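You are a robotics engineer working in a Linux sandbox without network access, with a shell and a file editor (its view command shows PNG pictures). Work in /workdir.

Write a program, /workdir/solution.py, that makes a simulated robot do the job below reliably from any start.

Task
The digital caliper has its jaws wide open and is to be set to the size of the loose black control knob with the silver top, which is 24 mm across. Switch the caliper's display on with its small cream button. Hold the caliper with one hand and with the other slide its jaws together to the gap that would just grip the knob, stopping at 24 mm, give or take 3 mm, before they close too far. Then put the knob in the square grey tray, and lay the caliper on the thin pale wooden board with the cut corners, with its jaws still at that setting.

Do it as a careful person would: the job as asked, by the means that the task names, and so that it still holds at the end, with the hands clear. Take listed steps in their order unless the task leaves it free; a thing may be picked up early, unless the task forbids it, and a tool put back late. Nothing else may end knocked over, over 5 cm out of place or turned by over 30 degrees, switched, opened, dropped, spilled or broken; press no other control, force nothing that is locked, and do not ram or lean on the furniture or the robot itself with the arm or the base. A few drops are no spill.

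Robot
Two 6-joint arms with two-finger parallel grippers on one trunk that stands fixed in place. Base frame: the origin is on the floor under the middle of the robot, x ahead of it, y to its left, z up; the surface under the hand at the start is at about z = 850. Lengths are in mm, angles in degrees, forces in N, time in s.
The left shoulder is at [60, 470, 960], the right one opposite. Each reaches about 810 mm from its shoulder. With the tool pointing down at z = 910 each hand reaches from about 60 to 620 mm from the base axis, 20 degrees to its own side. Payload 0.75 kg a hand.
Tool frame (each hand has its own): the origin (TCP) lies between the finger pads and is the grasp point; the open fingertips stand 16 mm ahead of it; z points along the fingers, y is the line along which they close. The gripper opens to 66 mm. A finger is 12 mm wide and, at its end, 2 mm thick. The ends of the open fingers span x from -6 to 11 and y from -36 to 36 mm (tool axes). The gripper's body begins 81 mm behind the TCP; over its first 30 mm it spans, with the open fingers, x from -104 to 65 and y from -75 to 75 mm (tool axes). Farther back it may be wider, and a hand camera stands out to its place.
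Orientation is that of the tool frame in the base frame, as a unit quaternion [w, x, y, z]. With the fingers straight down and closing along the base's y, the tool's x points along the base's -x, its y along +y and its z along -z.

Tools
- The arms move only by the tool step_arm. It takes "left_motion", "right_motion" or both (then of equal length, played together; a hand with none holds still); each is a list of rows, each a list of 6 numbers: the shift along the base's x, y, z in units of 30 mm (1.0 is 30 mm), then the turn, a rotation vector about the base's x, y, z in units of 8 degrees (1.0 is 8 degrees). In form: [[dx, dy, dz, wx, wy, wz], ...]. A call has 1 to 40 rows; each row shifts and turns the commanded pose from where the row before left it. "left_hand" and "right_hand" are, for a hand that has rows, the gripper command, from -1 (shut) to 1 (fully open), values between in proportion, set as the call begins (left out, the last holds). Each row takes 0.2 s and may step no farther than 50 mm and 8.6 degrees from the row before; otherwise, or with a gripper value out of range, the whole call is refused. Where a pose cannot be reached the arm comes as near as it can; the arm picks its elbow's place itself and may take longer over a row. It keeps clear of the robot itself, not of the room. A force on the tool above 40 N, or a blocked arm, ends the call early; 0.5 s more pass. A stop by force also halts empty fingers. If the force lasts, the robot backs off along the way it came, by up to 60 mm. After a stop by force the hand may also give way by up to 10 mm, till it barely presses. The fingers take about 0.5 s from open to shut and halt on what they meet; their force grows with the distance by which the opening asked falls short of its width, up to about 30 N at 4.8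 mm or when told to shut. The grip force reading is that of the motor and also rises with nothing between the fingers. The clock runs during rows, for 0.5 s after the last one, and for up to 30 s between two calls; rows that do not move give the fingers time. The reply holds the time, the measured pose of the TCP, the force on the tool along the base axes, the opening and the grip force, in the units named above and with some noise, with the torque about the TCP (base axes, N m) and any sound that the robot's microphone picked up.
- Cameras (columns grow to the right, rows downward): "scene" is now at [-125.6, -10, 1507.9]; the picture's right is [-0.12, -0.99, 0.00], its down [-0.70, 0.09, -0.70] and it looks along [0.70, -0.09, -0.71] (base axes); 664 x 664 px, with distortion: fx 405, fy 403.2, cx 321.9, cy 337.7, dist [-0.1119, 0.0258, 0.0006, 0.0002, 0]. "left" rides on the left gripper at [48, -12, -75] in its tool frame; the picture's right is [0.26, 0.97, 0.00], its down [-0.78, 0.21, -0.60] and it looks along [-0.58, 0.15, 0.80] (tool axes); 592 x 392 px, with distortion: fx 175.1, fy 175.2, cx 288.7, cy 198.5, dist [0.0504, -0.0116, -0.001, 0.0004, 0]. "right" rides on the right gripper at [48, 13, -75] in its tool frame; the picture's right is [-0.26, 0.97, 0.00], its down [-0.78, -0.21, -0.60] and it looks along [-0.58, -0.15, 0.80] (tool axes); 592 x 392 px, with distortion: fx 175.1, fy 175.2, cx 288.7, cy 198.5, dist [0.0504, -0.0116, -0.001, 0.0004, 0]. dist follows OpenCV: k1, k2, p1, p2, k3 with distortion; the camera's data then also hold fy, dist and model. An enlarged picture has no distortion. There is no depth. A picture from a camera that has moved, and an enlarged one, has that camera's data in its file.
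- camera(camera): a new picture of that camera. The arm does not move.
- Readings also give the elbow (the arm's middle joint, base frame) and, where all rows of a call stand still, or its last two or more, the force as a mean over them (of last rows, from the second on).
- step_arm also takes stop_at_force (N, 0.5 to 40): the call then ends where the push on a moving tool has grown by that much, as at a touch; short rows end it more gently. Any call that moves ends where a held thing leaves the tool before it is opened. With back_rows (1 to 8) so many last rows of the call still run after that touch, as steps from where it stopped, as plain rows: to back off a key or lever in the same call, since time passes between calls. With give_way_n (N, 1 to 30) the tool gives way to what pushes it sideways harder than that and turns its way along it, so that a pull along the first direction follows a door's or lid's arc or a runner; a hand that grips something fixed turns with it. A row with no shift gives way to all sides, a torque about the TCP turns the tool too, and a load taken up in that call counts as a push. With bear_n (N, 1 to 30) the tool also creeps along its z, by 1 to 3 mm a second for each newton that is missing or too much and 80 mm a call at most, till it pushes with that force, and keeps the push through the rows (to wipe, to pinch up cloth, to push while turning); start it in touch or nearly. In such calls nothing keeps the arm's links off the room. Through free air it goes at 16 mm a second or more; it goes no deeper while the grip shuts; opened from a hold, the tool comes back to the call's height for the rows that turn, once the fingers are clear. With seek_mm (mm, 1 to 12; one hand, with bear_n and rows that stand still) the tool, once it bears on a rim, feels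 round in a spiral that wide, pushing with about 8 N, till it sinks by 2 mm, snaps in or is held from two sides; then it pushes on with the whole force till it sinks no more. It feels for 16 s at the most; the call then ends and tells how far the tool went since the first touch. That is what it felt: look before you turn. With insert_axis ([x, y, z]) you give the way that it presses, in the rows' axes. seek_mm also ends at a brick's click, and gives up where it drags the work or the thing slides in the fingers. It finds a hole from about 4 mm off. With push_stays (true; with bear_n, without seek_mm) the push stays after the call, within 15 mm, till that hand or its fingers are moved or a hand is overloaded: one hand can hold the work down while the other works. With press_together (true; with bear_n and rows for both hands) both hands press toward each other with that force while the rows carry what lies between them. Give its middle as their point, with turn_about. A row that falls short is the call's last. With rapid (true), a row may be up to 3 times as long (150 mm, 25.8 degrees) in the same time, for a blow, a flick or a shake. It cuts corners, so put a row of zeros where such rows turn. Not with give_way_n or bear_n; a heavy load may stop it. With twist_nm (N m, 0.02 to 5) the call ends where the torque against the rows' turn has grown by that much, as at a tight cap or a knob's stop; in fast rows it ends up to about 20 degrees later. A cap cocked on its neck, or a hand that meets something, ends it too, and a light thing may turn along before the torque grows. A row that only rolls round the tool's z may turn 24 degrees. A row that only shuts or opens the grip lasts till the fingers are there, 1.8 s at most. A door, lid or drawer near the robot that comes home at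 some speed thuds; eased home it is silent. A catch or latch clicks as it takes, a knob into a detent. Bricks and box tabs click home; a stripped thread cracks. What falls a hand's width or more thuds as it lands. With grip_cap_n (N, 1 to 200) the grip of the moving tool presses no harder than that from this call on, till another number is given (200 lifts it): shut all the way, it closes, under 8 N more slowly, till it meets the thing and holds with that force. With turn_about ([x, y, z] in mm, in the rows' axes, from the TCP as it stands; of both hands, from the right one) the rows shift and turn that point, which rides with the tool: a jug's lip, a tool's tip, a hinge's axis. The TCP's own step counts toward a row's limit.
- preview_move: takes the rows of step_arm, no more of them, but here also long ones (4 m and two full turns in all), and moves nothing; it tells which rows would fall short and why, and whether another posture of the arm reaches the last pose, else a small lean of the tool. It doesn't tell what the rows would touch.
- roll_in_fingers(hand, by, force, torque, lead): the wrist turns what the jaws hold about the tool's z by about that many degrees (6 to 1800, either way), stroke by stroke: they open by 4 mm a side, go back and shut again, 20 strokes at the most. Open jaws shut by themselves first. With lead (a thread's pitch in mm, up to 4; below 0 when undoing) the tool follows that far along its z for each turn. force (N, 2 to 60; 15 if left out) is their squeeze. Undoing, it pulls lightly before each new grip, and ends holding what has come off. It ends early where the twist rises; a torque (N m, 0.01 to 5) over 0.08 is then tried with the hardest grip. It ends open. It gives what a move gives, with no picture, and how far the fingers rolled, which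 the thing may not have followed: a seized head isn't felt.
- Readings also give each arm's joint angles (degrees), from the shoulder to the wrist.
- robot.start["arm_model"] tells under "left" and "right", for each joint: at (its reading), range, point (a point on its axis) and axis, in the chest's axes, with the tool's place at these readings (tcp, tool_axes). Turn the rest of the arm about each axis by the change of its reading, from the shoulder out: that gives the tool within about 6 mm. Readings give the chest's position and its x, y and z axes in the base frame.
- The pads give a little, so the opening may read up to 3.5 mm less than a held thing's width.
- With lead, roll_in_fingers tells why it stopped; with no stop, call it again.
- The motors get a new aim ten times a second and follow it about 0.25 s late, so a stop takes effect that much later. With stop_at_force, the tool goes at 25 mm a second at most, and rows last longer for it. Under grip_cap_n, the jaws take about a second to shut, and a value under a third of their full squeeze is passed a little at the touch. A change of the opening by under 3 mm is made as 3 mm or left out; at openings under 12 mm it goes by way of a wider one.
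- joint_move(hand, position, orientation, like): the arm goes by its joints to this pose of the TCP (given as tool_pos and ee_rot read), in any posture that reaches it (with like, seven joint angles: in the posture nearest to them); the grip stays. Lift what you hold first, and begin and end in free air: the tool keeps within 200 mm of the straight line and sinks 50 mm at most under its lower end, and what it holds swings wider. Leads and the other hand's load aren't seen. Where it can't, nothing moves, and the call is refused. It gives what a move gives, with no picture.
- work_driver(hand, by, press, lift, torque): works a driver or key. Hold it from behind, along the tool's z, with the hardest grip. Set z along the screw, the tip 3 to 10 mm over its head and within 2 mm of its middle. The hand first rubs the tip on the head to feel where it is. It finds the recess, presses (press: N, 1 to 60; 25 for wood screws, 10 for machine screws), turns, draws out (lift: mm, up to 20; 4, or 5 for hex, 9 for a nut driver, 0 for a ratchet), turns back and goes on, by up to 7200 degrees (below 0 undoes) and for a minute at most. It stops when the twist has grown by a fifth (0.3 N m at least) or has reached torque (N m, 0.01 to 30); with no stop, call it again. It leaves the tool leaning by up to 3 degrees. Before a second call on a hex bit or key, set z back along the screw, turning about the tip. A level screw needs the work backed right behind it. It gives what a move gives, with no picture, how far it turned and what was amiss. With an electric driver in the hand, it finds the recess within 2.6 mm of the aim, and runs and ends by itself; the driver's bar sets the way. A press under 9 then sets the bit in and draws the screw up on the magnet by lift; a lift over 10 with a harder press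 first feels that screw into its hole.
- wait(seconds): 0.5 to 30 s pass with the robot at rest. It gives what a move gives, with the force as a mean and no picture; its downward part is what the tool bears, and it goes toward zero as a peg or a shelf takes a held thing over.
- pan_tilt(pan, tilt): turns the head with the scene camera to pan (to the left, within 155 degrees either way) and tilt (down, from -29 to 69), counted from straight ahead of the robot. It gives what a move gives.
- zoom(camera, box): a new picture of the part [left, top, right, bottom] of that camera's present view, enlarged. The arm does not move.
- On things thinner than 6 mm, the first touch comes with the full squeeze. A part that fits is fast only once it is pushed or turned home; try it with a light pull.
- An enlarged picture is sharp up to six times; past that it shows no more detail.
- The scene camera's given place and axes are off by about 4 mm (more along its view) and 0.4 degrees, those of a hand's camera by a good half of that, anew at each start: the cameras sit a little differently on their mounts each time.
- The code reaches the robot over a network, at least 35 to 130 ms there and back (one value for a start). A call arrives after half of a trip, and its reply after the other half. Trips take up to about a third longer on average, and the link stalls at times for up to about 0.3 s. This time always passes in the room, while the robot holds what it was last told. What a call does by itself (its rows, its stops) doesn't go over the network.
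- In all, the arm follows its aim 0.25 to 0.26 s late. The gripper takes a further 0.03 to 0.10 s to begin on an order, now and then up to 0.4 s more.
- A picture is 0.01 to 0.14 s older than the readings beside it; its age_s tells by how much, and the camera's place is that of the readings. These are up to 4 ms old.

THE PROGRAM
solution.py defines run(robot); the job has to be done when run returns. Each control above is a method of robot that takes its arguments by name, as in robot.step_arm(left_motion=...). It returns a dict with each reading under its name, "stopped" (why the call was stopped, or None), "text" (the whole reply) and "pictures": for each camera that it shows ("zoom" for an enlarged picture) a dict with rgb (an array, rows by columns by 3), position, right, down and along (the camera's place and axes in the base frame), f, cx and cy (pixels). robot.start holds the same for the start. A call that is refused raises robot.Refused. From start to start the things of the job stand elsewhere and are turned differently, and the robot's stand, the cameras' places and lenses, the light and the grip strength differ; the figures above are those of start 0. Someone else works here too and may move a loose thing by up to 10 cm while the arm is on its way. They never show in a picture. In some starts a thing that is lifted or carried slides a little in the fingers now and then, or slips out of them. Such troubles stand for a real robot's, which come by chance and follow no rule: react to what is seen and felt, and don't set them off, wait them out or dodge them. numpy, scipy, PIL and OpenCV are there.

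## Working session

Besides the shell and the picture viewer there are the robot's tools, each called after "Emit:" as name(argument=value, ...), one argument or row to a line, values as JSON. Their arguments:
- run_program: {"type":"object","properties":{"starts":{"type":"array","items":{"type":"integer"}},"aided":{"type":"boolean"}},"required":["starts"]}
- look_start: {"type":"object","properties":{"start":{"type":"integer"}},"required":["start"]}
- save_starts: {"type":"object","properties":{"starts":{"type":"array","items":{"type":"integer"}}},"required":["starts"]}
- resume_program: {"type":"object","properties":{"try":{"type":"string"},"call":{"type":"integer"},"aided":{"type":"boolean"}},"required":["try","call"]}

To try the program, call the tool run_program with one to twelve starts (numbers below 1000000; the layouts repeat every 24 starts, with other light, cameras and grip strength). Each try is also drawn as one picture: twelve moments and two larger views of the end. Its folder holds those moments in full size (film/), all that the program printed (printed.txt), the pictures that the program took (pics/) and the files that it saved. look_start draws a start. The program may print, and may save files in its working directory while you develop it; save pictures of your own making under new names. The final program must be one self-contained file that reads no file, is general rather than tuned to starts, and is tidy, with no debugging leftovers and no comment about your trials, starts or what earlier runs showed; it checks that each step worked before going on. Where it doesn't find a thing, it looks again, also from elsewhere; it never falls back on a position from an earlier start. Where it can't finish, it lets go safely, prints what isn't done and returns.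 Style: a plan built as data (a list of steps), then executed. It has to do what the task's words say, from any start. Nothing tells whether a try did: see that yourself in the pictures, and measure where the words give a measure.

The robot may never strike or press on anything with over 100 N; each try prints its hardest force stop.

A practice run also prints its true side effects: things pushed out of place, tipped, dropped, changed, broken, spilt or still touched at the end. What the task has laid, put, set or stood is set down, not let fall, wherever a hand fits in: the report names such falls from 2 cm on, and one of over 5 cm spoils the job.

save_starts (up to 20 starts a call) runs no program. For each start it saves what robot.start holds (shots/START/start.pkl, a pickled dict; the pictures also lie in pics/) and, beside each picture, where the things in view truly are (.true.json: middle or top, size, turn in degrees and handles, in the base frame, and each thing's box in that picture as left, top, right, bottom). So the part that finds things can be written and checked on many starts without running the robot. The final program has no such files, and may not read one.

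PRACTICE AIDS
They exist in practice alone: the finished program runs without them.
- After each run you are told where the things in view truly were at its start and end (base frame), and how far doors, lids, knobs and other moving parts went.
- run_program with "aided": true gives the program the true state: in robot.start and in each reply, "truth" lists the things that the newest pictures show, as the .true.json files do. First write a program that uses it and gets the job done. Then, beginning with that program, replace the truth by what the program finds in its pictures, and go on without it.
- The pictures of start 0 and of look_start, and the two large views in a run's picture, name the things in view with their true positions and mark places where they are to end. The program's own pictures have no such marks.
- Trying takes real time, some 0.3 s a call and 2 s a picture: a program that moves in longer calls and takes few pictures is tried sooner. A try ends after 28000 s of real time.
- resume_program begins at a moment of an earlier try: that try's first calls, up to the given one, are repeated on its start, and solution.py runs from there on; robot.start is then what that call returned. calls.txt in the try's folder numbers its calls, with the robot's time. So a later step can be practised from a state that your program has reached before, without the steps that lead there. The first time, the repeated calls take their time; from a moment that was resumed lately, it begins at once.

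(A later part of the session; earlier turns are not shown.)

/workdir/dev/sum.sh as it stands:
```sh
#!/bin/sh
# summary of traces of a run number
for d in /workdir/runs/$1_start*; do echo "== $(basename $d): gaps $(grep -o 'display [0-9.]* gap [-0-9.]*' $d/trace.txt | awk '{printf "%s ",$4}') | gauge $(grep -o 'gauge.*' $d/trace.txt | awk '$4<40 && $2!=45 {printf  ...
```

Emit:
run_program(
  starts=[9,4,13,15,16,17],
  aided=true,
)

```text
start 9: the program ran to its end; ended at 276 s after 151 calls; force stops 0; side effects: none; picture: runs/014_start9/film.png
truly, at the start (base frame, mm): digital caliper middle [397.0, -24.0, 853.0], turned -90.0 degrees; caliper slider middle [409.0, -20.0, 857.0], slid to 70.0 (shut 0.0, open 149.0); spare control knob middle [497.0, 111.0, 857.0], turned 116.0 degrees; grey tray top [598.0, 165.0, 854.0], turned -72.0 degrees; maple cover blank middle [358.0, -245.0, 854.0], turned -111.0 degrees; soldering jig middle [590.0, 20.0, 864.0], turned -75.0 degrees; grey tray middle [598.0, 165.0, 862.0], turned -72.0 degrees; pot nut spanner middle [530.0, 325.0, 851.0], turned -88.0 degrees; white guitar pick middle [578.0, 295.0, 851.0], turned -86.0 degrees
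truly, at the end (base frame, mm): caliper power button middle [372.0, -214.0, 872.0], slid to -0.0 (shut 0.0, open 1.0); digital caliper middle [352.0, -257.0, 861.0], turned -112.0 degrees; caliper slider middle [381.0, -216.0, 864.0], slid to 24.3 (shut 0.0, open 149.0); spare control knob middle [601.0, 162.0, 861.0], turned 112.0 degrees; grey tray top [598.0, 165.0, 854.0], turned -72.0 degrees; maple cover blank middle [358.0, -245.0, 854.0], turned -111.0 degrees; spare guitar neck middle [555.0, -453.0, 863.0], turned -90.0 degrees; pot nut spanner middle [530.0, 325.0, 851.0], turned -88.0 degrees; brass wire brush middle [582.0, 519.0, 862.0], turned -98.0 degrees; orange guitar pick middle [578.0, 335.0, 851.0], turned -122.0 degrees; white guitar pick middle [578.0, 295.0, 851.0], turned -86.0 degrees; long fret stone middle [625.0, -535.0, 856.0], turned -86.0 degrees; kitchen scale tare button middle [644.0, -425.0, 869.0], slid to -0.0 (shut 0.0, open 2.0); plastic template middle [359.0, 660.0, 731.0], turned -90.0 degrees; green screwdriver middle [618.0, -695.0, 858.0], turned -85.0 degrees; yoghurt cup middle [634.0, 594.0, 877.0], turned -160.0 degrees
truly, parts that move: caliper slider slides from 0 (shut) to 149 (open) mm: 70 at the start, 24.3 to 70 on the way, 24.3 at the end; filter pointer knob turns from 0 (shut) to 150 (open) degrees: 135 at the start, 135 to 135 on the way, 135 at the end; caliper power button slides from 0 (shut) to 1 (open) mm: -0 at the start, -0 to 1 on the way, -0 at the end; amplifier volume knob turns from 0 (shut) to 300 (open) degrees: 0 at the start, 0 to 0 on the way, 0 at the end; kitchen scale tare button slides from 0 (shut) to 2 (open) mm: -0 at the start, -0 to -0 on the way, -0 at the end
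[151] The job is done.
calls 151 real 330

start 4: the program ran to its end; ended at 313 s after 170 calls; force stops 0; side effects: none; picture: runs/014_start4/film.png
truly, at the start (base frame, mm): digital caliper middle [397.0, -24.0, 853.0], turned -90.0 degrees; caliper slider middle [409.0, -20.0, 857.0], slid to 70.0 (shut 0.0, open 149.0); spare control knob middle [500.0, 100.0, 857.0], turned -90.0 degrees; grey tray top [548.0, 196.0, 854.0], turned 8.0 degrees; maple cover blank middle [341.0, -304.0, 854.0], turned 147.0 degrees; grey tray middle [548.0, 196.0, 862.0], turned 8.0 degrees; pot nut spanner middle [530.0, 325.0, 851.0], turned -88.0 degrees; soldering jig middle [590.0, 20.0, 864.0], turned -75.0 degrees; white guitar pick middle [578.0, 295.0, 851.0], turned -86.0 degrees
truly, at the end (base frame, mm): caliper power button middle [327.0, -273.0, 872.0], slid to -0.0 (shut 0.0, open 1.0); digital caliper middle [348.0, -316.0, 861.0], turned -61.0 degrees; caliper slider middle [334.0, -267.0, 864.0], slid to 23.9 (shut 0.0, open 149.0); spare control knob middle [545.0, 193.0, 861.0], turned -100.0 degrees; grey tray top [548.0, 196.0, 854.0], turned 8.0 degrees; maple cover blank middle [341.0, -303.0, 854.0], turned 147.0 degrees; spare guitar neck middle [555.0, -453.0, 863.0], turned -90.0 degrees; pot nut spanner middle [530.0, 325.0, 851.0], turned -88.0 degrees; brass wire brush middle [582.0, 519.0, 862.0], turned -98.0 degrees; orange guitar pick middle [578.0, 335.0, 851.0], turned -122.0 degrees; kitchen scale tare button middle [644.0, -425.0, 869.0], slid to -0.0 (shut 0.0, open 2.0); white guitar pick middle [578.0, 295.0, 851.0], turned -86.0 degrees; long fret stone middle [625.0, -535.0, 856.0], turned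 -86.0 degrees; plastic template middle [359.0, 660.0, 731.0], turned -90.0 degrees; grey tray middle [548.0, 196.0, 862.0], turned 8.0 degrees; yoghurt cup middle [634.0, 594.0, 877.0], turned -160.0 degrees
truly, parts that move: caliper slider slides from 0 (shut) to 149 (open) mm: 70 at the start, 23.9 to 70 on the way, 23.9 at the end; kitchen scale tare button slides from 0 (shut) to 2 (open) mm: -0 at the start, -0 to -0 on the way, -0 at the end; caliper power button slides from 0 (shut) to 1 (open) mm: -0 at the start, -0 to 1 on the way, -0 at the end; amplifier volume knob turns from 0 (shut) to 300 (open) degrees: 0 at the start, 0 to 0 on the way, 0 at the end
[90] Beginning again: the knob is not where it was.
[170] The job is done.
calls 170 real 374

start 13: the program ran to its end; ended at 312 s after 167 calls; force stops 0; side effects: none; picture: runs/014_start13/film.png
truly, at the start (base frame, mm): digital caliper middle [348.0, -24.0, 853.0], turned -90.0 degrees; caliper slider middle [359.0, -20.0, 857.0], slid to 70.0 (shut 0.0, open 149.0); spare control knob middle [449.0, 93.0, 857.0], turned 58.0 degrees; grey tray top [461.0, 195.0, 854.0], turned -100.0 degrees; maple cover blank middle [311.0, -246.0, 854.0], turned 154.0 degrees; grey tray middle [461.0, 195.0, 862.0], turned -100.0 degrees; pot nut spanner middle [480.0, 325.0, 851.0], turned -88.0 degrees; white guitar pick middle [528.0, 295.0, 851.0], turned -85.0 degrees; soldering jig middle [540.0, 20.0, 864.0], turned -75.0 degrees; orange guitar pick middle [528.0, 335.0, 851.0], turned -121.0 degrees; spare guitar neck middle [505.0, -453.0, 863.0], turned -90.0 degrees; amplifier volume knob middle [720.0, 278.0, 1053.0], turned to 0.0 degrees (shut 0.0,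 open 300.0); silver jack plug middle [708.0, 324.0, 1053.0], turned -90.0 degrees; kitchen scale tare button middle [594.0, -425.0, 869.0], slid to -0.0 (shut 0.0, open 2.0); steel bridge plate middle [645.0, 10.0, 857.0], turned -98.0 degrees
truly, at the end (base frame, mm): caliper power button middle [291.0, -217.0, 872.0], slid to -0.0 (shut 0.0, open 1.0); digital caliper middle [315.0, -258.0, 861.0], turned -57.0 degrees; caliper slider middle [297.0, -210.0, 864.0], slid to 24.1 (shut 0.0, open 149.0); spare control knob middle [463.0, 196.0, 861.0], turned 61.0 degrees; grey tray top [461.0, 195.0, 854.0], turned -100.0 degrees; maple cover blank middle [311.0, -245.0, 854.0], turned 154.0 degrees; spare guitar neck middle [505.0, -453.0, 863.0], turned -90.0 degrees; pot nut spanner middle [480.0, 325.0, 851.0], turned -88.0 degrees; brass wire brush middle [532.0, 519.0, 862.0], turned -97.0 degrees; orange guitar pick middle [528.0, 335.0, 851.0], turned -121.0 degrees; kitchen scale tare button middle [594.0, -425.0, 869.0], slid to -0.0 (shut 0.0, open 2.0); long fret stone middle [575.0, -535.0, 856.0], turned -86.0 degrees; white guitar pick middle [528.0, 295.0, 851.0], turned -85.0 degrees; grey tray middle [461.0, 195.0, 862.0], turned -100.0 degrees; yoghurt cup middle [584.0, 595.0, 877.0], turned -160.0 degrees; green screwdriver middle [568.0, -695.0, 858.0], turned -85.0 degrees
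truly, parts that move: caliper slider slides from 0 (shut) to 149 (open) mm: 70 at the start, 24.1 to 71.8 on the way, 24.1 at the end; amplifier volume knob turns from 0 (shut) to 300 (open) degrees: 0 at the start, 0 to 0 on the way, 0 at the end; kitchen scale tare button slides from 0 (shut) to 2 (open) mm: -0 at the start, -0 to -0 on the way, -0 at the end; filter pointer knob turns from 0 (shut) to 150 (open) degrees: 135 at the start, 135 to 135 on the way, 135 at the end; bass tone knob turns from 0 (shut) to 300 (open) degrees: 250 at the start, 250 to 250 on the way, 250 at the end; caliper power button slides from 0 (shut) to 1 (open) mm: -0 at the start, -0 to 1 on the way, -0 at the end
[167] The job is done.
calls 167 real 367

start 15: the program ran to its end; ended at 271 s after 145 calls; force stops 0; side effects: none; picture: runs/014_start15/film.png
truly, at the start (base frame, mm): digital caliper middle [382.0, -91.0, 853.0], turned -81.0 degrees; caliper slider middle [393.0, -86.0, 857.0], slid to 70.0 (shut 0.0, open 149.0); spare control knob middle [496.0, 59.0, 857.0], turned -169.0 degrees; grey tray top [600.0, 111.0, 854.0], turned -66.0 degrees; maple cover blank middle [375.0, -341.0, 854.0], turned -39.0 degrees; soldering jig middle [590.0, -30.0, 864.0], turned -75.0 degrees; grey tray middle [600.0, 111.0, 862.0], turned -66.0 degrees; pot nut spanner middle [530.0, 275.0, 851.0], turned -88.0 degrees; white guitar pick middle [578.0, 245.0, 851.0], turned -85.0 degrees; orange guitar pick middle [578.0, 285.0, 851.0], turned -121.0 degrees
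truly, at the end (base frame, mm): caliper power button middle [356.0, -300.0, 872.0], slid to -0.0 (shut 0.0, open 1.0); digital caliper middle [370.0, -345.0, 861.0], turned -70.0 degrees; caliper slider middle [363.0, -295.0, 864.0], slid to 24.0 (shut 0.0, open 149.0); spare control knob middle [597.0, 108.0, 861.0], turned -172.0 degrees; grey tray top [600.0, 111.0, 854.0], turned -66.0 degrees; maple cover blank middle [375.0, -340.0, 854.0], turned -39.0 degrees; spare guitar neck middle [555.0, -503.0, 863.0], turned -90.0 degrees; brass wire brush middle [582.0, 469.0, 862.0], turned -97.0 degrees; pot nut spanner middle [530.0, 275.0, 851.0], turned -88.0 degrees; plastic template middle [358.0, 610.0, 731.0], turned -90.0 degrees; orange guitar pick middle [578.0, 285.0, 851.0], turned -121.0 degrees; kitchen scale tare button middle [644.0, -475.0, 869.0], slid to -0.0 (shut 0.0, open 2.0); yoghurt cup middle [634.0, 545.0, 877.0], turned -160.0 degrees; filter pointer knob middle [618.0, 625.0, 894.0], turned to 135.0 degrees (shut 0.0, open 150.0); white guitar pick middle [578.0, 245.0, 851.0], turned -85.0 degrees; long fret stone middle [625.0, -585.0, 856.0], turned -86.0 degrees
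truly, parts that move: caliper slider slides from 0 (shut) to 149 (open) mm: 70 at the start, 24 to 70 on the way, 24 at the end; filter pointer knob turns from 0 (shut) to 150 (open) degrees: 135 at the start, 135 to 135 on the way, 135 at the end; bass tone knob turns from 0 (shut) to 300 (open) degrees: 250 at the start, 250 to 250 on the way, 250 at the end; caliper power button slides from 0 (shut) to 1 (open) mm: -0 at the start, -0 to 1 on the way, -0 at the end; amplifier volume knob turns from 0 (shut) to 300 (open) degrees: 0 at the start, 0 to 0 on the way, 0 at the end; kitchen scale tare button slides from 0 (shut) to 2 (open) mm: -0 at the start, -0 to -0 on the way, -0 at the end
[145] The job is done.
calls 145 real 326

start 16: the program ran to its end; ended at 274 s after 152 calls; force stops 0; side effects: none; picture: runs/014_start16/film.png
truly, at the start (base frame, mm): digital caliper middle [351.0, -69.0, 853.0], turned -71.0 degrees; caliper slider middle [360.0, -62.0, 857.0], slid to 70.0 (shut 0.0, open 149.0); spare control knob middle [464.0, 51.0, 857.0], turned -120.0 degrees; grey tray top [499.0, 138.0, 854.0], turned -8.0 degrees; maple cover blank middle [279.0, -294.0, 854.0], turned 44.0 degrees; grey tray middle [499.0, 138.0, 862.0], turned -8.0 degrees; soldering jig middle [540.0, -30.0, 864.0], turned -75.0 degrees; pot nut spanner middle [480.0, 275.0, 851.0], turned -88.0 degrees; white guitar pick middle [528.0, 245.0, 851.0], turned -85.0 degrees; orange guitar pick middle [528.0, 285.0, 851.0], turned -121.0 degrees; steel bridge plate middle [645.0, -40.0, 857.0], turned -98.0 degrees
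truly, at the end (base frame, mm): caliper power button middle [295.0, -272.0, 872.0], slid to -0.0 (shut 0.0, open 1.0); digital caliper middle [268.0, -313.0, 861.0], turned -121.0 degrees; caliper slider middle [303.0, -275.0, 864.0], slid to 23.4 (shut 0.0, open 149.0); spare control knob middle [501.0, 136.0, 861.0], turned -120.0 degrees; grey tray top [499.0, 138.0, 854.0], turned -8.0 degrees; maple cover blank middle [283.0, -296.0, 854.0], turned 43.0 degrees; spare guitar neck middle [505.0, -503.0, 863.0], turned -90.0 degrees; brass wire brush middle [532.0, 469.0, 862.0], turned -97.0 degrees; pot nut spanner middle [480.0, 275.0, 851.0], turned -88.0 degrees; kitchen scale tare button middle [594.0, -475.0, 869.0], slid to -0.0 (shut 0.0, open 2.0); orange guitar pick middle [528.0, 285.0, 851.0], turned -121.0 degrees; yoghurt cup middle [584.0, 545.0, 877.0], turned -160.0 degrees; long fret stone middle [575.0, -585.0, 856.0], turned -86.0 degrees; white guitar pick middle [528.0, 245.0, 851.0], turned -85.0 degrees; plastic template middle [308.0, 610.0, 731.0], turned -90.0 degrees; green screwdriver middle [568.0, -745.0, 858.0], turned -85.0 degrees
truly, parts that move: caliper slider slides from 0 (shut) to 149 (open) mm: 70 at the start, 23.4 to 70 on the way, 23.4 at the end; kitchen scale tare button slides from 0 (shut) to 2 (open) mm: -0 at the start, -0 to -0 on the way, -0 at the end; caliper power button slides from 0 (shut) to 1 (open) mm: -0 at the start, -0 to 1 on the way, -0 at the end; filter pointer knob turns from 0 (shut) to 150 (open) degrees: 135 at the start, 135 to 135 on the way, 135 at the end; bass boost knob turns from 0 (shut) to 300 (open) degrees: 20 at the start, 20 to 20 on the way, 20 at the end; amplifier volume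 knob turns from 0 (shut) to 300 (open) degrees: 0 at the start, 0 to 0 on the way, 0 at the end
[152] The job is done.
calls 152 real 325

start 17: the program ran to its end; ended at 316 s after 162 calls; force stops 0; side effects: none; picture: runs/014_start17/film.png
truly, at the start (base frame, mm): digital caliper middle [347.0, -24.0, 853.0], turned -90.0 degrees; caliper slider middle [359.0, -20.0, 857.0], slid to 70.0 (shut 0.0, open 149.0); spare control knob middle [446.0, 84.0, 857.0], turned -53.0 degrees; grey tray top [461.0, 188.0, 854.0], turned -124.0 degrees; maple cover blank middle [348.0, -283.0, 854.0], turned -7.0 degrees; grey tray middle [461.0, 188.0, 862.0], turned -124.0 degrees; soldering jig middle [540.0, 20.0, 864.0], turned -75.0 degrees; pot nut spanner middle [480.0, 325.0, 851.0], turned -88.0 degrees; white guitar pick middle [528.0, 295.0, 851.0], turned -86.0 degrees; orange guitar pick middle [528.0, 335.0, 851.0], turned -122.0 degrees
truly, at the end (base frame, mm): caliper power button middle [317.0, -248.0, 872.0], slid to -0.0 (shut 0.0, open 1.0); digital caliper middle [345.0, -288.0, 861.0], turned -53.0 degrees; caliper slider middle [323.0, -241.0, 864.0], slid to 23.2 (shut 0.0, open 149.0); spare control knob middle [462.0, 183.0, 861.0], turned -51.0 degrees; grey tray top [462.0, 188.0, 854.0], turned -124.0 degrees; maple cover blank middle [348.0, -283.0, 854.0], turned -7.0 degrees; spare guitar neck middle [505.0, -453.0, 863.0], turned -90.0 degrees; pot nut spanner middle [480.0, 325.0, 851.0], turned -88.0 degrees; brass wire brush middle [532.0, 519.0, 862.0], turned -98.0 degrees; orange guitar pick middle [528.0, 335.0, 851.0], turned -122.0 degrees; white guitar pick middle [528.0, 295.0,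 851.0], turned -86.0 degrees; kitchen scale tare button middle [594.0, -425.0, 869.0], slid to -0.0 (shut 0.0, open 2.0); long fret stone middle [575.0, -535.0, 856.0], turned -86.0 degrees; grey tray middle [462.0, 188.0, 862.0], turned -124.0 degrees; yoghurt cup middle [584.0, 594.0, 877.0], turned -160.0 degrees; green screwdriver middle [568.0, -695.0, 858.0], turned -85.0 degrees
truly, parts that move: caliper slider slides from 0 (shut) to 149 (open) mm: 70 at the start, 23.1 to 71.3 on the way, 23.2 at the end; kitchen scale tare button slides from 0 (shut) to 2 (open) mm: -0 at the start, -0 to -0 on the way, -0 at the end; filter pointer knob turns from 0 (shut) to 150 (open) degrees: 135 at the start, 135 to 135 on the way, 135 at the end; caliper power button slides from 0 (shut) to 1 (open) mm: -0 at the start, -0 to 1 on the way, -0 at the end; amplifier volume knob turns from 0 (shut) to 300 (open) degrees: 0 at the start, 0 to 0 on the way, 0 at the end
[162] The job is done.
calls 162 real 363
```

```bash
cd /workdir; dev/sum.sh 014; for d in runs/014_*; do echo $d; grep -E "offsets|sight" $d/trace.txt | cut -c1-130 | head -30; done 2>/dev/null | head -64; grep -h rating runs/014_*/trace.txt | awk '{print $2,$3}' | sort -k1,1 -k2,2n | awk '{c[$1]++; if (c[$1]<9) printf "%s %s; ",$1,$2}'
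```

```text
== 014_start13: gaps 70.11 70.1 71.72 24.54 24.56 24.69  | gauge 30.4 28.0 26.9 24.5  | touch [0.3,-0.6,3.1] [-0.6,-1.8,-0.4] [-0.4,0.0,-0.5] [0.9,-1.1,-0.0] [0.1,0.6,0.2] 
== 014_start15: gaps 70.04 67.19 24.12 24.13 24.32  | gauge 30.3 28.5 26.0 24.2  | touch [0.2,1.6,0.0] [-0.4,0.0,0.6] [0.9,-0.4,-2.1] [0.8,0.6,0.5] 
== 014_start16: gaps 70.4 68.07 24.26 24.29 24.05  | gauge 31.2 27.8 26.0 24.1  | touch [0.5,1.6,-0.6] [-0.8,-0.0,-0.2] [2.6,-1.6,-1.7] [1.8,0.7,-4.0] 
== 014_start17: gaps 70.05 70.04 70.0 23.48 23.48 23.85  | gauge 29.3 27.4 24.0  | touch [0.5,-1.3,7.9] [0.0,-1.4,-1.0] [0.9,0.8,-0.1] [0.5,-1.2,-1.0] [2.0,1.3,-1.4] 
== 014_start4: gaps 70.13 67.79 24.16 24.17 24.19 24.49  | gauge 30.2 28.3 25.7 25.0 24.9 24.0  | touch [0.5,1.8,-0.6] [0.3,0.6,-0.6] [1.6,0.0,-1.3] [0.9,0.7,0.2] 
== 014_start9: gaps 70.16 68.36 24.8 24.64 25.0  | gauge 31.7 28.8 26.5 24.9 24.6  | touch [-0.3,1.2,-0.5] [1.1,0.1,0.7] [1.2,-0.7,-0.6] [1.5,0.4,0.6] 
runs/014_start13
    sight caliper moved [5.0, 7.3, -2.6] tilt [4.3, -1.7] yaw -93.0 z -2.5 gap 70.3 241 0.84
    offsets [-0.5, -0.3, 0.2, 2.8, -1.7, 2.6] left [1.4, -3.0, 0.2, 1.2, 0.2, -0.2]
    sight caliper moved [-0.0, -0.1, 0.9] tilt [0.7, -0.3] yaw -90.2 z 1.1 gap 70.6 152 0.87
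    sight caliper moved [1.6, -2.7, 1.1] tilt [0.7, 0.1] yaw -90.1 z 1.1 gap 70.3 238 0.84
    offsets [-0.5, -0.5, 0.6, 3.0, -2.0, 2.9] left [1.2, -2.2, 0.1, 0.6, 0.3, -0.0]
    sight caliper moved [-0.1, 0.0, -0.0] tilt [0.6, -0.2] yaw -89.9 z 0.1 gap 70.6 163 0.86
    sight caliper moved [-2.5, -1.7, -2.4] tilt [-1.3, -2.4] yaw -87.7 z -2.4 gap 71.7 264 0.87
    offsets [-0.6, 0.2, -0.3, 1.8, 0.5, 1.1] left [-1.7, 0.4, 0.0, -0.2, -0.5, -0.2]
    sight caliper moved [-0.4, -0.5, 0.0] tilt [-0.4, -0.3] yaw -89.8 z 0.1 gap 71.7 238 0.87
    sight caliper moved [-0.4, -2.0, -0.4] tilt [1.1, 0.8] yaw -89.9 z -0.4 gap 71.7 143 0.79
    offsets [-0.6, -0.7, 1.1, 3.3, -2.7, 2.3] left [1.2, -1.9, 0.1, 0.6, 0.3, -0.1]
    sight caliper moved [0.2, -0.8, -0.8] tilt [0.3, 0.4] yaw -89.9 z -0.7 gap 71.8 167 0.84
    sight knob moved [-0.8, -4.5, 1.0] tilt [-0.0, -0.0] yaw -4.0 z 1.0 gap 0.0 38 0.76
    offsets [-0.9, -0.8, 1.4, 3.2, -2.6, 2.0] left [0.3, -1.1, 0.0, 0.3, 0.1, 0.0]
    sight knob moved [-0.1, -0.0, 0.7] tilt [0.3, 0.1] yaw -4.0 z 0.7 gap 0.0 35 0.7
    sight caliper moved [-3.0, 0.8, -0.4] tilt [-0.3, -0.2] yaw -88.8 z -0.4 gap 24.4 168 0.92
    offsets [-0.9, 0.2, -0.4, 1.9, 0.4, 1.0] left [-0.5, 0.2, -0.0, -0.1, -0.1, -0.1]
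    sight caliper moved [0.0, -0.3, -0.5] tilt [0.1, -0.2] yaw -89.0 z -0.5 gap 24.3 146 0.91
runs/014_start15
    sight caliper moved [-10.4, -1.6, 1.8] tilt [2.0, 1.1] yaw -81.3 z 1.9 gap 70.1 194 0.8
    offsets [0.1, 0.7, -0.8, -2.0, -0.2, 0.0] left [-2.4, -3.2, -0.0, 1.0, -0.5, 0.0]
    sight caliper moved [-0.1, -0.2, -0.1] tilt [1.2, -0.7] yaw -80.8 z -0.1 gap 70.2 184 0.86
    sight caliper moved [0.7, -5.2, -0.0] tilt [0.7, -1.2] yaw -81.8 z -0.0 gap 67.2 233 0.77
    offsets [0.5, 1.1, -1.5, -2.2, 0.7, 0.5] left [-1.9, -2.0, -0.0, 0.5, -0.5, -0.3]
    sight caliper moved [0.1, -0.4, -0.0] tilt [0.4, -0.3] yaw -81.1 z -0.0 gap 67.2 225 0.82
    sight caliper moved [-6.0, -2.9, -1.1] tilt [0.0, -0.1] yaw -80.3 z -1.1 gap 67.2 155 0.84
    offsets [-0.5, 0.0, -0.2, 0.2, 0.3, -0.8] left [-1.4, -0.1, -0.0, 0.0, -0.3, 0.3]
    sight caliper moved [-0.1, 0.1, -0.3] tilt [0.0, -0.2] yaw -80.5 z -0.4 gap 67.3 165 0.87
    sight knob moved [0.7, 1.9, 1.9] tilt [0.0, -0.0] yaw 4.0 z 1.9 gap 0.0 44 0.88
    offsets [-0.4, 0.2, -0.2, 0.2, 0.1, -0.7] left [-0.1, 0.5, 0.1, -0.1, 0.0, -0.0]
    sight knob moved [-0.0, 0.3, -0.4] tilt [-0.1, 0.0] yaw 4.0 z -0.3 gap 0.0 47 0.92
    sight caliper moved [-4.5, -1.7, 0.8] tilt [0.1, -0.9] yaw -80.3 z 0.8 gap 24.2 157 0.88
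    offsets [0.2, 1.5, -2.0, -1.8, 0.9, 0.2] left [-2.3, -1.4, 0.0, 0.3, -0.6, -0.2]
    sight caliper moved [-0.1, -0.3, -0.9] tilt [0.6, -0.3] yaw -80.4 z -0.9 gap 24.1 135 0.87
runs/014_start16
    sight caliper moved [2.9, -1.9, -2.4] tilt [-1.9, -0.4] yaw -65.0 z -2.4 gap 70.2 242 0.91
    offsets [-0.2, -0.4, 0.3, 0.9, -0.7, 4.7] left [1.7, 1.2, 0.0, -0.4, 0.5, 0.6]
    sight caliper moved [0.6, -0.6, 0.3] tilt [-0.1, 0.6] yaw -70.0 z 0.3 gap 69.8 209 0.9
    sight caliper moved [2.4, 1.6, 2.6] tilt [-0.3, -0.1] yaw -70.4 z 2.6 gap 68.0 274 0.92
    offsets [-0.3, -0.4, 0.8, 1.2, -0.9, 4.4] left [0.8, 0.6, 0.1, -0.3, 0.2, 0.1]
    sight caliper moved [-0.0, -0.1, -0.3] tilt [-0.3, 0.3] yaw -70.5 z -0.2 gap 67.8 242 0.87
    sight caliper moved [-0.8, 2.7, 0.8] tilt [-1.3, 3.0] yaw -66.1 z 0.8 gap 68.1 153 0.84
    offsets [0.6, 0.2, -0.2, -1.2, -0.2, -3.7] left [-0.4, 0.8, 0.1, -0.0, -0.0, 0.5]
    sight caliper moved [-0.4, -0.2, -0.1] tilt [0.0, -0.2] yaw -70.1 z -0.0 gap 68.2 172 0.89
    sight knob moved [-0.2, 1.8, -0.3] tilt [-0.0, -0.0] yaw -0.0 z -0.3 gap 0.0 47 0.92
    offsets [0.7, 0.3, -0.3, -1.2, -0.3, -3.7] left [-0.3, 0.5, -0.0, -0.1, -0.1, 0.0]
    sight knob moved [-0.2, 0.1, -0.0] tilt [-0.1, -0.1] yaw 0.0 z -0.0 gap 0.0 38 0.83
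    sight caliper moved [1.5, -0.6, -1.5] tilt [-0.8, 0.2] yaw -69.3 z -1.5 gap 24.1 170 0.93
    offsets [-0.3, -0.6, 1.0, 1.6, -1.3, 4.5] left [0.9, 1.0, 0.0, -0.3, 0.2, 0.1]
    sight caliper moved [0.4, -0.4, -0.6] tilt [0.0, 0.2] yaw -69.7 z -0.5 gap 23.9 157 0.93
runs/014_start17
    sight caliper moved [-5.3, -6.3, 4.5] tilt [-4.4, 2.6] yaw -89.2 z 4.6 gap 70.2 235 0.86
    offsets [0.6, 0.4, 0.0, -3.8, 1.2, 0.0] left [-0.3, 2.8, -0.1, -1.0, 0.2, -0.1]
    sight caliper moved [-0.2, 0.5, 0.6] tilt [-1.4, -0.8] yaw -90.0 z 0.5 gap 70.6 180 0.9
    sight caliper moved [0.3, 2.7, 0.3] tilt [-1.0, 0.1] yaw -89.9 z 0.3 gap 70.3 252 0.9
    offsets [0.9, 0.6, -0.3, -4.2, 1.5, 0.3] left [-0.7, 2.1, -0.1, -0.6, -0.2, -0.1]
    sight caliper moved [-0.6, 0.7, 0.1] tilt [-1.0, -0.8] yaw -90.1 z 0.0 gap 70.6 169 0.88
    sight caliper moved [0.8, -1.2, 1.2] tilt [-0.3, 0.6] yaw -87.5 z 1.2 gap 69.9 268 0.9
    offsets [0.3, -0.2, 0.6, 0.4, -1.7, 1.3] left [2.0, -0.0, 0.0, 0.0, 0.5, 0.5]
    sight caliper moved [0.4, -0.2, -0.0] tilt [0.1, 0.6] yaw -89.5 z 0.0 gap 69.9 247 0.91
    sight caliper moved [0.7, 4.2, 0.0] tilt [-0.1, -0.5] yaw -88.9 z 0.0 gap 70.0 146 0.82
    offsets [1.0, 0.9, -0.8, -3.7, 2.0, -0.4] left [-1.2, 1.6, 0.0, -0.2, -0.3, 0.3]
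    sight caliper moved [-0.2, -0.0, -0.5] tilt [-0.3, -0.5] yaw -89.7 z -0.5 gap 70.1 174 0.89
board 0.26; board 0.45; board 0.49; board 0.51; board 0.53; board 0.53; board 0.53; board 0.53; caliper 0.44; caliper 0.48; caliper 0.49; caliper 0.49; caliper 0.5; caliper 0.5; caliper 0.51; caliper 0.51; knob 0.5; knob 0.53; knob 0.65; knob 0.66; knob 0.79; knob 0.79; knob 0.79; knob 0.79; tray 0.95; tray 0.95; tray 0.95; tray 0.96; tray 0.96; tray 0.96; tray 0.96; tray 0.96; 
```

View /workdir/runs/014_start16/film.png

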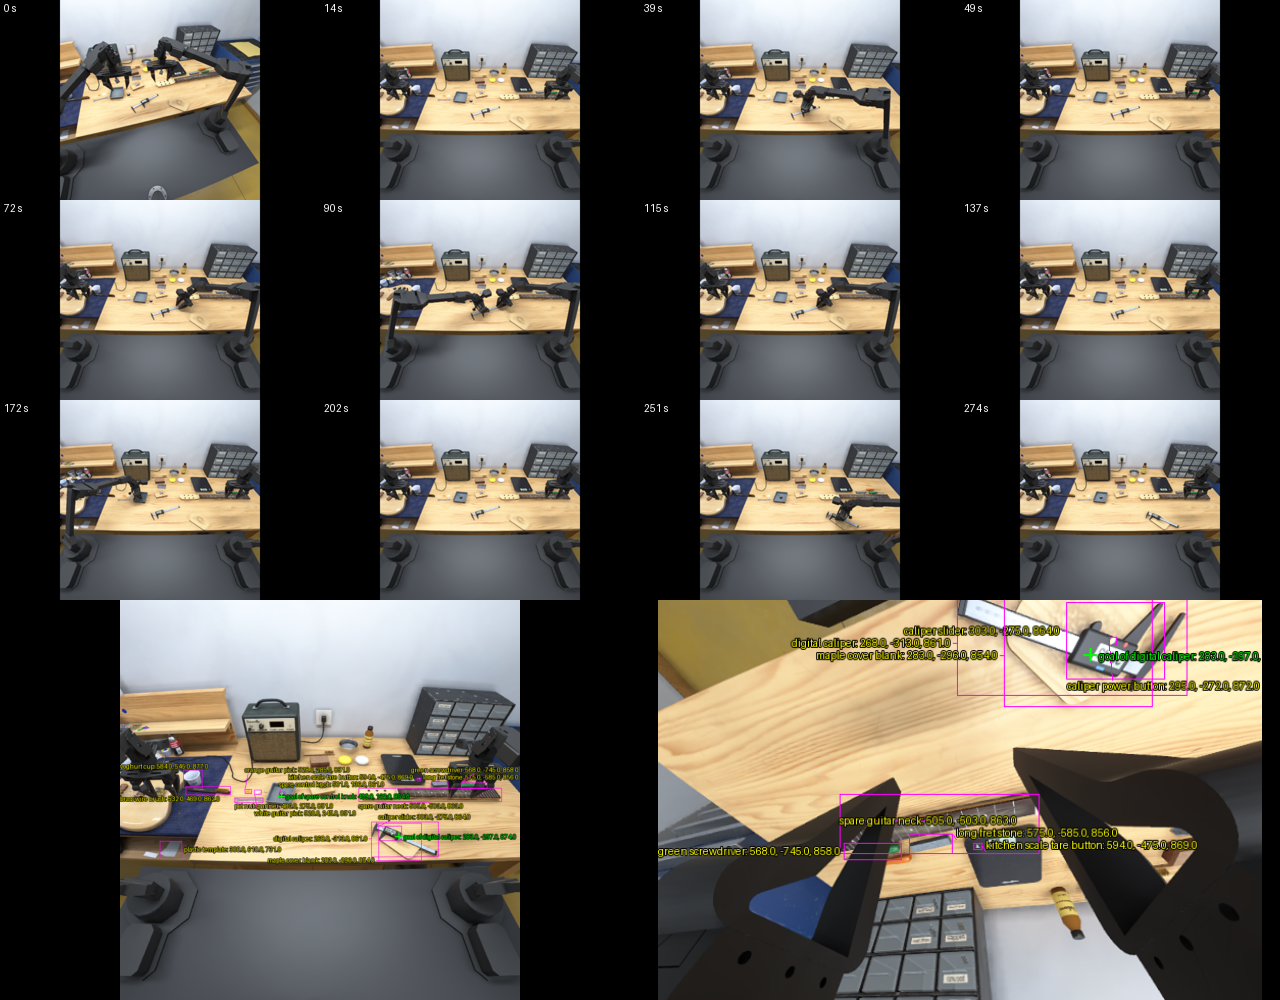

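Emit:
run_program(
  starts=[18,19,20,21,22,23],
  aided=true,
)

```text
start 18: the program ran to its end; ended at 277 s after 147 calls; force stops 0; side effects: none; picture: runs/015_start18/film.png
truly, at the start (base frame, mm): digital caliper middle [347.0, -24.0, 853.0], turned -90.0 degrees; caliper slider middle [359.0, -20.0, 857.0], slid to 70.0 (shut 0.0, open 149.0); spare control knob middle [447.0, 81.0, 857.0], turned -137.0 degrees; grey tray top [536.0, 200.0, 854.0], turned -13.0 degrees; maple cover blank middle [317.0, -255.0, 854.0], turned -107.0 degrees; soldering jig middle [540.0, 20.0, 864.0], turned -75.0 degrees; grey tray middle [536.0, 200.0, 862.0], turned -13.0 degrees; pot nut spanner middle [480.0, 325.0, 851.0], turned -88.0 degrees; white guitar pick middle [528.0, 295.0, 851.0], turned -86.0 degrees; orange guitar pick middle [528.0, 335.0, 851.0], turned -122.0 degrees
truly, at the end (base frame, mm): caliper power button middle [326.0, -218.0, 872.0], slid to -0.0 (shut 0.0, open 1.0); digital caliper middle [309.0, -264.0, 861.0], turned -108.0 degrees; caliper slider middle [336.0, -219.0, 864.0], slid to 23.2 (shut 0.0, open 149.0); spare control knob middle [539.0, 197.0, 861.0], turned -133.0 degrees; grey tray top [536.0, 200.0, 854.0], turned -13.0 degrees; maple cover blank middle [317.0, -255.0, 854.0], turned -107.0 degrees; spare guitar neck middle [505.0, -453.0, 863.0], turned -90.0 degrees; pot nut spanner middle [480.0, 325.0, 851.0], turned -88.0 degrees; brass wire brush middle [532.0, 519.0, 862.0], turned -98.0 degrees; orange guitar pick middle [528.0, 335.0, 851.0], turned -122.0 degrees; kitchen scale tare button middle [594.0, -425.0, 869.0], slid to -0.0 (shut 0.0, open 2.0); white guitar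 pick middle [528.0, 295.0, 851.0], turned -86.0 degrees; long fret stone middle [575.0, -535.0, 856.0], turned -86.0 degrees; yoghurt cup middle [584.0, 594.0, 877.0], turned -160.0 degrees; green screwdriver middle [568.0, -695.0, 858.0], turned -85.0 degrees; plastic template middle [309.0, 660.0, 731.0], turned -90.0 degrees
truly, parts that move: caliper slider slides from 0 (shut) to 149 (open) mm: 70 at the start, 23.1 to 72.5 on the way, 23.2 at the end; filter pointer knob turns from 0 (shut) to 150 (open) degrees: 135 at the start, 135 to 135 on the way, 135 at the end; bass tone knob turns from 0 (shut) to 300 (open) degrees: 250 at the start, 250 to 250 on the way, 250 at the end; caliper power button slides from 0 (shut) to 1 (open) mm: -0 at the start, -0 to 1 on the way, -0 at the end; kitchen scale tare button slides from 0 (shut) to 2 (open) mm: -0 at the start, -0 to -0 on the way, -0 at the end; amplifier volume knob turns from 0 (shut) to 300 (open) degrees: 0 at the start, 0 to 0 on the way, 0 at the end
[147] The job is done.
calls 147 real 355

start 19: the program ran to its end; ended at 265 s after 144 calls; force stops 1, the hardest at 40 N; side effects: none; picture: runs/015_start19/film.png
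truly, at the start (base frame, mm): digital caliper middle [349.0, -67.0, 853.0], turned -90.0 degrees; caliper slider middle [360.0, -63.0, 857.0], slid to 70.0 (shut 0.0, open 149.0); spare control knob middle [462.0, 40.0, 857.0], turned 68.0 degrees; grey tray top [519.0, 138.0, 854.0], turned 178.0 degrees; maple cover blank middle [360.0, -321.0, 854.0], turned 37.0 degrees; grey tray middle [519.0, 138.0, 862.0], turned 178.0 degrees; soldering jig middle [540.0, -30.0, 864.0], turned -75.0 degrees; pot nut spanner middle [480.0, 275.0, 851.0], turned -88.0 degrees; white guitar pick middle [528.0, 245.0, 851.0], turned -86.0 degrees; orange guitar pick middle [528.0, 285.0, 851.0], turned -122.0 degrees; steel bridge plate middle [645.0, -40.0, 857.0], turned -98.0 degrees
truly, at the end (base frame, mm): caliper power button middle [370.0, -287.0, 872.0], slid to -0.0 (shut 0.0, open 1.0); digital caliper middle [348.0, -329.0, 861.0], turned -114.0 degrees; caliper slider middle [379.0, -288.0, 864.0], slid to 24.3 (shut 0.0, open 149.0); spare control knob middle [517.0, 137.0, 861.0], turned 63.0 degrees; grey tray top [519.0, 138.0, 854.0], turned 178.0 degrees; maple cover blank middle [360.0, -320.0, 854.0], turned 37.0 degrees; spare guitar neck middle [505.0, -503.0, 863.0], turned -90.0 degrees; brass wire brush middle [532.0, 469.0, 862.0], turned -98.0 degrees; pot nut spanner middle [480.0, 275.0, 851.0], turned -88.0 degrees; orange guitar pick middle [528.0, 285.0, 851.0], turned -122.0 degrees; kitchen scale tare button middle [594.0, -475.0, 869.0], slid to -0.0 (shut 0.0, open 2.0); yoghurt cup middle [584.0, 544.0, 877.0], turned -160.0 degrees; white guitar pick middle [528.0, 245.0, 851.0], turned -86.0 degrees; long fret stone middle [575.0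, -585.0, 856.0], turned -86.0 degrees; plastic template middle [309.0, 610.0, 731.0], turned -90.0 degrees; white plastic strip middle [278.0, 686.0, 730.0], turned -90.0 degrees
truly, parts that move: caliper slider slides from 0 (shut) to 149 (open) mm: 70 at the start, 24.3 to 70 on the way, 24.3 at the end; bass volume knob turns from 0 (shut) to 300 (open) degrees: 200 at the start, 200 to 200 on the way, 200 at the end; caliper power button slides from 0 (shut) to 1 (open) mm: -0 at the start, -0 to 1 on the way, -0 at the end; filter pointer knob turns from 0 (shut) to 150 (open) degrees: 135 at the start, 135 to 135 on the way, 135 at the end; amplifier volume knob turns from 0 (shut) to 300 (open) degrees: 0 at the start, 0 to 0 on the way, 0 at the end; kitchen scale tare button slides from 0 (shut) to 2 (open) mm: -0 at the start, -0 to -0 on the way, -0 at the end
[66] Beginning again: stopped in row 1 (right hand): the force on the tool passed its limit at 40 N (the readings are from after the stop); the commanded pose is now the measured one.
[144] The job is done.
calls 144 real 334

start 20: the program ran to its end; ended at 276 s after 146 calls; force stops 0; side effects: none; picture: runs/015_start20/film.png
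truly, at the start (base frame, mm): digital caliper middle [335.0, -57.0, 853.0], turned -97.0 degrees; caliper slider middle [346.0, -55.0, 857.0], slid to 70.0 (shut 0.0, open 149.0); spare control knob middle [454.0, 42.0, 857.0], turned -36.0 degrees; grey tray top [502.0, 145.0, 854.0], turned -83.0 degrees; maple cover blank middle [297.0, -299.0, 854.0], turned -11.0 degrees; grey tray middle [502.0, 145.0, 862.0], turned -83.0 degrees; soldering jig middle [540.0, -30.0, 864.0], turned -75.0 degrees; pot nut spanner middle [480.0, 275.0, 851.0], turned -88.0 degrees; white guitar pick middle [528.0, 245.0, 851.0], turned -86.0 degrees; orange guitar pick middle [528.0, 285.0, 851.0], turned -122.0 degrees; steel bridge plate middle [645.0, -40.0, 857.0], turned -98.0 degrees
truly, at the end (base frame, mm): caliper power button middle [267.0, -260.0, 872.0], slid to -0.0 (shut 0.0, open 1.0); digital caliper middle [293.0, -301.0, 861.0], turned -54.0 degrees; caliper slider middle [272.0, -253.0, 864.0], slid to 23.1 (shut 0.0, open 149.0); spare control knob middle [506.0, 143.0, 861.0], turned -32.0 degrees; grey tray top [502.0, 145.0, 854.0], turned -83.0 degrees; maple cover blank middle [297.0, -299.0, 854.0], turned -11.0 degrees; spare guitar neck middle [505.0, -503.0, 863.0], turned -90.0 degrees; brass wire brush middle [532.0, 469.0, 862.0], turned -98.0 degrees; pot nut spanner middle [480.0, 275.0, 851.0], turned -88.0 degrees; kitchen scale tare button middle [594.0, -475.0, 869.0], slid to -0.0 (shut 0.0, open 2.0); orange guitar pick middle [528.0, 285.0, 851.0], turned -122.0 degrees; yoghurt cup middle [584.0, 544.0, 877.0], turned -160.0 degrees; long fret stone middle [575.0, -585.0, 856.0], turned -86.0 degrees; white guitar pick middle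 [528.0, 245.0, 851.0], turned -86.0 degrees; plastic template middle [309.0, 610.0, 731.0], turned -90.0 degrees; green screwdriver middle [568.0, -745.0, 858.0], turned -85.0 degrees
truly, parts that move: caliper slider slides from 0 (shut) to 149 (open) mm: 70 at the start, 23.1 to 70 on the way, 23.1 at the end; filter pointer knob turns from 0 (shut) to 150 (open) degrees: 135 at the start, 135 to 135 on the way, 135 at the end; bass tone knob turns from 0 (shut) to 300 (open) degrees: 250 at the start, 250 to 250 on the way, 250 at the end; caliper power button slides from 0 (shut) to 1 (open) mm: -0 at the start, -0 to 1 on the way, -0 at the end; amplifier volume knob turns from 0 (shut) to 300 (open) degrees: 0 at the start, 0 to 0 on the way, 0 at the end; kitchen scale tare button slides from 0 (shut) to 2 (open) mm: -0 at the start, -0 to -0 on the way, -0 at the end
[146] The job is done.
calls 146 real 341

start 21: the program ran to its end; ended at 368 s after 194 calls; force stops 0; side effects: none; picture: runs/015_start21/film.png
truly, at the start (base frame, mm): digital caliper middle [370.0, -2.0, 853.0], turned -89.0 degrees; caliper slider middle [381.0, 2.0, 857.0], slid to 70.0 (shut 0.0, open 149.0); spare control knob middle [453.0, 81.0, 857.0], turned -89.0 degrees; grey tray top [544.0, 184.0, 854.0], turned 113.0 degrees; maple cover blank middle [392.0, -247.0, 854.0], turned -100.0 degrees; soldering jig middle [540.0, 20.0, 864.0], turned -75.0 degrees; grey tray middle [544.0, 184.0, 862.0], turned 113.0 degrees; pot nut spanner middle [480.0, 325.0, 851.0], turned -88.0 degrees; white guitar pick middle [528.0, 295.0, 851.0], turned -85.0 degrees; orange guitar pick middle [528.0, 335.0, 851.0], turned -121.0 degrees
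truly, at the end (base frame, mm): caliper power button middle [394.0, -208.0, 872.0], slid to -0.0 (shut 0.0, open 1.0); digital caliper middle [385.0, -254.0, 861.0], turned -99.0 degrees; caliper slider middle [403.0, -207.0, 864.0], slid to 24.6 (shut 0.0, open 149.0); spare control knob middle [547.0, 181.0, 861.0], turned -89.0 degrees; grey tray top [544.0, 184.0, 854.0], turned 113.0 degrees; maple cover blank middle [392.0, -247.0, 854.0], turned -100.0 degrees; spare guitar neck middle [505.0, -453.0, 863.0], turned -90.0 degrees; pot nut spanner middle [480.0, 325.0, 851.0], turned -88.0 degrees; brass wire brush middle [532.0, 519.0, 862.0], turned -97.0 degrees; orange guitar pick middle [528.0, 335.0, 851.0], turned -121.0 degrees; white guitar pick middle [528.0, 295.0, 851.0], turned -85.0 degrees; kitchen scale tare button middle [594.0, -425.0, 869.0], slid to -0.0 (shut 0.0, open 2.0); long fret stone middle [575.0, -535.0, 856.0], turned -86.0 degrees; yoghurt cup middle [584.0, 595.0, 877.0], turned -160.0 degrees; green screwdriver middle [568.0, -695.0, 858.0], turned -85.0 degrees; plastic template middle [308.0, 660.0, 731.0], turned -90.0 degrees
truly, parts that move: caliper slider slides from 0 (shut) to 149 (open) mm: 70 at the start, 23.6 to 72.7 on the way, 24.6 at the end; caliper power button slides from 0 (shut) to 1 (open) mm: -0 at the start, -0 to 1 on the way, -0 at the end; kitchen scale tare button slides from 0 (shut) to 2 (open) mm: -0 at the start, -0 to -0 on the way, -0 at the end; filter pointer knob turns from 0 (shut) to 150 (open) degrees: 135 at the start, 135 to 135 on the way, 135 at the end; amplifier volume knob turns from 0 (shut) to 300 (open) degrees: 0 at the start, 0 to 0 on the way, 0 at the end
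[11] Beginning again: the caliper is not where it was.
[194] The job is done.
calls 194 real 463

start 22: the program ran to its end; ended at 295 s after 158 calls; force stops 0; side effects: none; picture: runs/015_start22/film.png
truly, at the start (base frame, mm): digital caliper middle [372.0, -17.0, 853.0], turned -87.0 degrees; caliper slider middle [383.0, -13.0, 857.0], slid to 70.0 (shut 0.0, open 149.0); spare control knob middle [450.0, 89.0, 857.0], turned 122.0 degrees; grey tray top [511.0, 200.0, 854.0], turned 172.0 degrees; maple cover blank middle [292.0, -272.0, 854.0], turned 24.0 degrees; soldering jig middle [540.0, 20.0, 864.0], turned -75.0 degrees; grey tray middle [511.0, 200.0, 862.0], turned 172.0 degrees; pot nut spanner middle [480.0, 325.0, 851.0], turned -88.0 degrees; white guitar pick middle [528.0, 295.0, 851.0], turned -85.0 degrees; orange guitar pick middle [528.0, 335.0, 851.0], turned -121.0 degrees
truly, at the end (base frame, mm): caliper power button middle [310.0, -252.0, 872.0], slid to -0.0 (shut 0.0, open 1.0); digital caliper middle [281.0, -289.0, 861.0], turned -126.0 degrees; caliper slider middle [319.0, -255.0, 864.0], slid to 24.6 (shut 0.0, open 149.0); spare control knob middle [512.0, 201.0, 861.0], turned 126.0 degrees; grey tray top [511.0, 200.0, 854.0], turned 172.0 degrees; maple cover blank middle [292.0, -272.0, 854.0], turned 24.0 degrees; spare guitar neck middle [505.0, -453.0, 863.0], turned -90.0 degrees; pot nut spanner middle [480.0, 325.0, 851.0], turned -88.0 degrees; brass wire brush middle [532.0, 519.0, 862.0], turned -97.0 degrees; kitchen scale tare button middle [594.0, -425.0, 869.0], slid to -0.0 (shut 0.0, open 2.0); long fret stone middle [575.0, -535.0, 856.0], turned -86.0 degrees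; orange guitar pick middle [528.0, 335.0, 851.0], turned -121.0 degrees; white guitar pick middle [528.0, 295.0, 851.0], turned -85.0 degrees; green screwdriver middle [568.0, -695.0, 858.0], turned -85.0 degrees; yoghurt cup middle [584.0, 595.0, 877.0], turned -160.0 degrees; grey tray middle [511.0, 200.0, 862.0], turned 172.0 degrees
truly, parts that move: caliper slider slides from 0 (shut) to 149 (open) mm: 70 at the start, 24.6 to 73.4 on the way, 24.6 at the end; filter pointer knob turns from 0 (shut) to 150 (open) degrees: 135 at the start, 135 to 135 on the way, 135 at the end; kitchen scale tare button slides from 0 (shut) to 2 (open) mm: -0 at the start, -0 to -0 on the way, -0 at the end; caliper power button slides from 0 (shut) to 1 (open) mm: -0 at the start, -0 to 1 on the way, -0 at the end; amplifier volume knob turns from 0 (shut) to 300 (open) degrees: 0 at the start, 0 to 0 on the way, 0 at the end
[158] The job is done.
calls 158 real 368

start 23: the program ran to its end; ended at 277 s after 148 calls; force stops 0; side effects: none; picture: runs/015_start23/film.png
truly, at the start (base frame, mm): digital caliper middle [347.0, -24.0, 853.0], turned -90.0 degrees; caliper slider middle [359.0, -20.0, 857.0], slid to 70.0 (shut 0.0, open 149.0); spare control knob middle [450.0, 100.0, 857.0], turned -90.0 degrees; grey tray top [484.0, 187.0, 854.0], turned 174.0 degrees; maple cover blank middle [312.0, -350.0, 854.0], turned -148.0 degrees; grey tray middle [484.0, 187.0, 862.0], turned 174.0 degrees; soldering jig middle [540.0, 20.0, 864.0], turned -75.0 degrees; pot nut spanner middle [480.0, 325.0, 851.0], turned -88.0 degrees; white guitar pick middle [528.0, 295.0, 851.0], turned -86.0 degrees; orange guitar pick middle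 [528.0, 335.0, 851.0], turned -122.0 degrees
truly, at the end (base frame, mm): caliper power button middle [330.0, -331.0, 872.0], slid to -0.0 (shut 0.0, open 1.0); digital caliper middle [296.0, -364.0, 861.0], turned -132.0 degrees; caliper slider middle [338.0, -335.0, 864.0], slid to 23.8 (shut 0.0, open 149.0); spare control knob middle [484.0, 187.0, 861.0], turned -88.0 degrees; grey tray top [484.0, 187.0, 854.0], turned 174.0 degrees; maple cover blank middle [312.0, -350.0, 854.0], turned -148.0 degrees; spare guitar neck middle [505.0, -453.0, 863.0], turned -90.0 degrees; pot nut spanner middle [480.0, 325.0, 851.0], turned -88.0 degrees; brass wire brush middle [532.0, 519.0, 862.0], turned -98.0 degrees; orange guitar pick middle [528.0, 335.0, 851.0], turned -122.0 degrees; kitchen scale tare button middle [594.0, -425.0, 869.0], slid to -0.0 (shut 0.0, open 2.0); long fret stone middle [575.0, -535.0, 856.0], turned -86.0 degrees; white guitar pick middle [528.0, 295.0, 851.0], turned -86.0 degrees; yoghurt cup middle [584.0, 594.0, 877.0], turned -160.0 degrees; grey tray middle [484.0, 187.0, 862.0], turned 174.0 degrees; green screwdriver middle [568.0, -695.0, 858.0], turned -85.0 degrees
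truly, parts that move: caliper slider slides from 0 (shut) to 149 (open) mm: 70 at the start, 23.8 to 72 on the way, 23.8 at the end; filter pointer knob turns from 0 (shut) to 150 (open) degrees: 135 at the start, 135 to 135 on the way, 135 at the end; bass tone knob turns from 0 (shut) to 300 (open) degrees: 250 at the start, 250 to 250 on the way, 250 at the end; kitchen scale tare button slides from 0 (shut) to 2 (open) mm: -0 at the start, -0 to -0 on the way, -0 at the end; caliper power button slides from 0 (shut) to 1 (open) mm: -0 at the start, -0 to 1 on the way, -0 at the end; amplifier volume knob turns from 0 (shut) to 300 (open) degrees: 0 at the start, 0 to 0 on the way, 0 at the end
[148] The job is done.
calls 148 real 343
```

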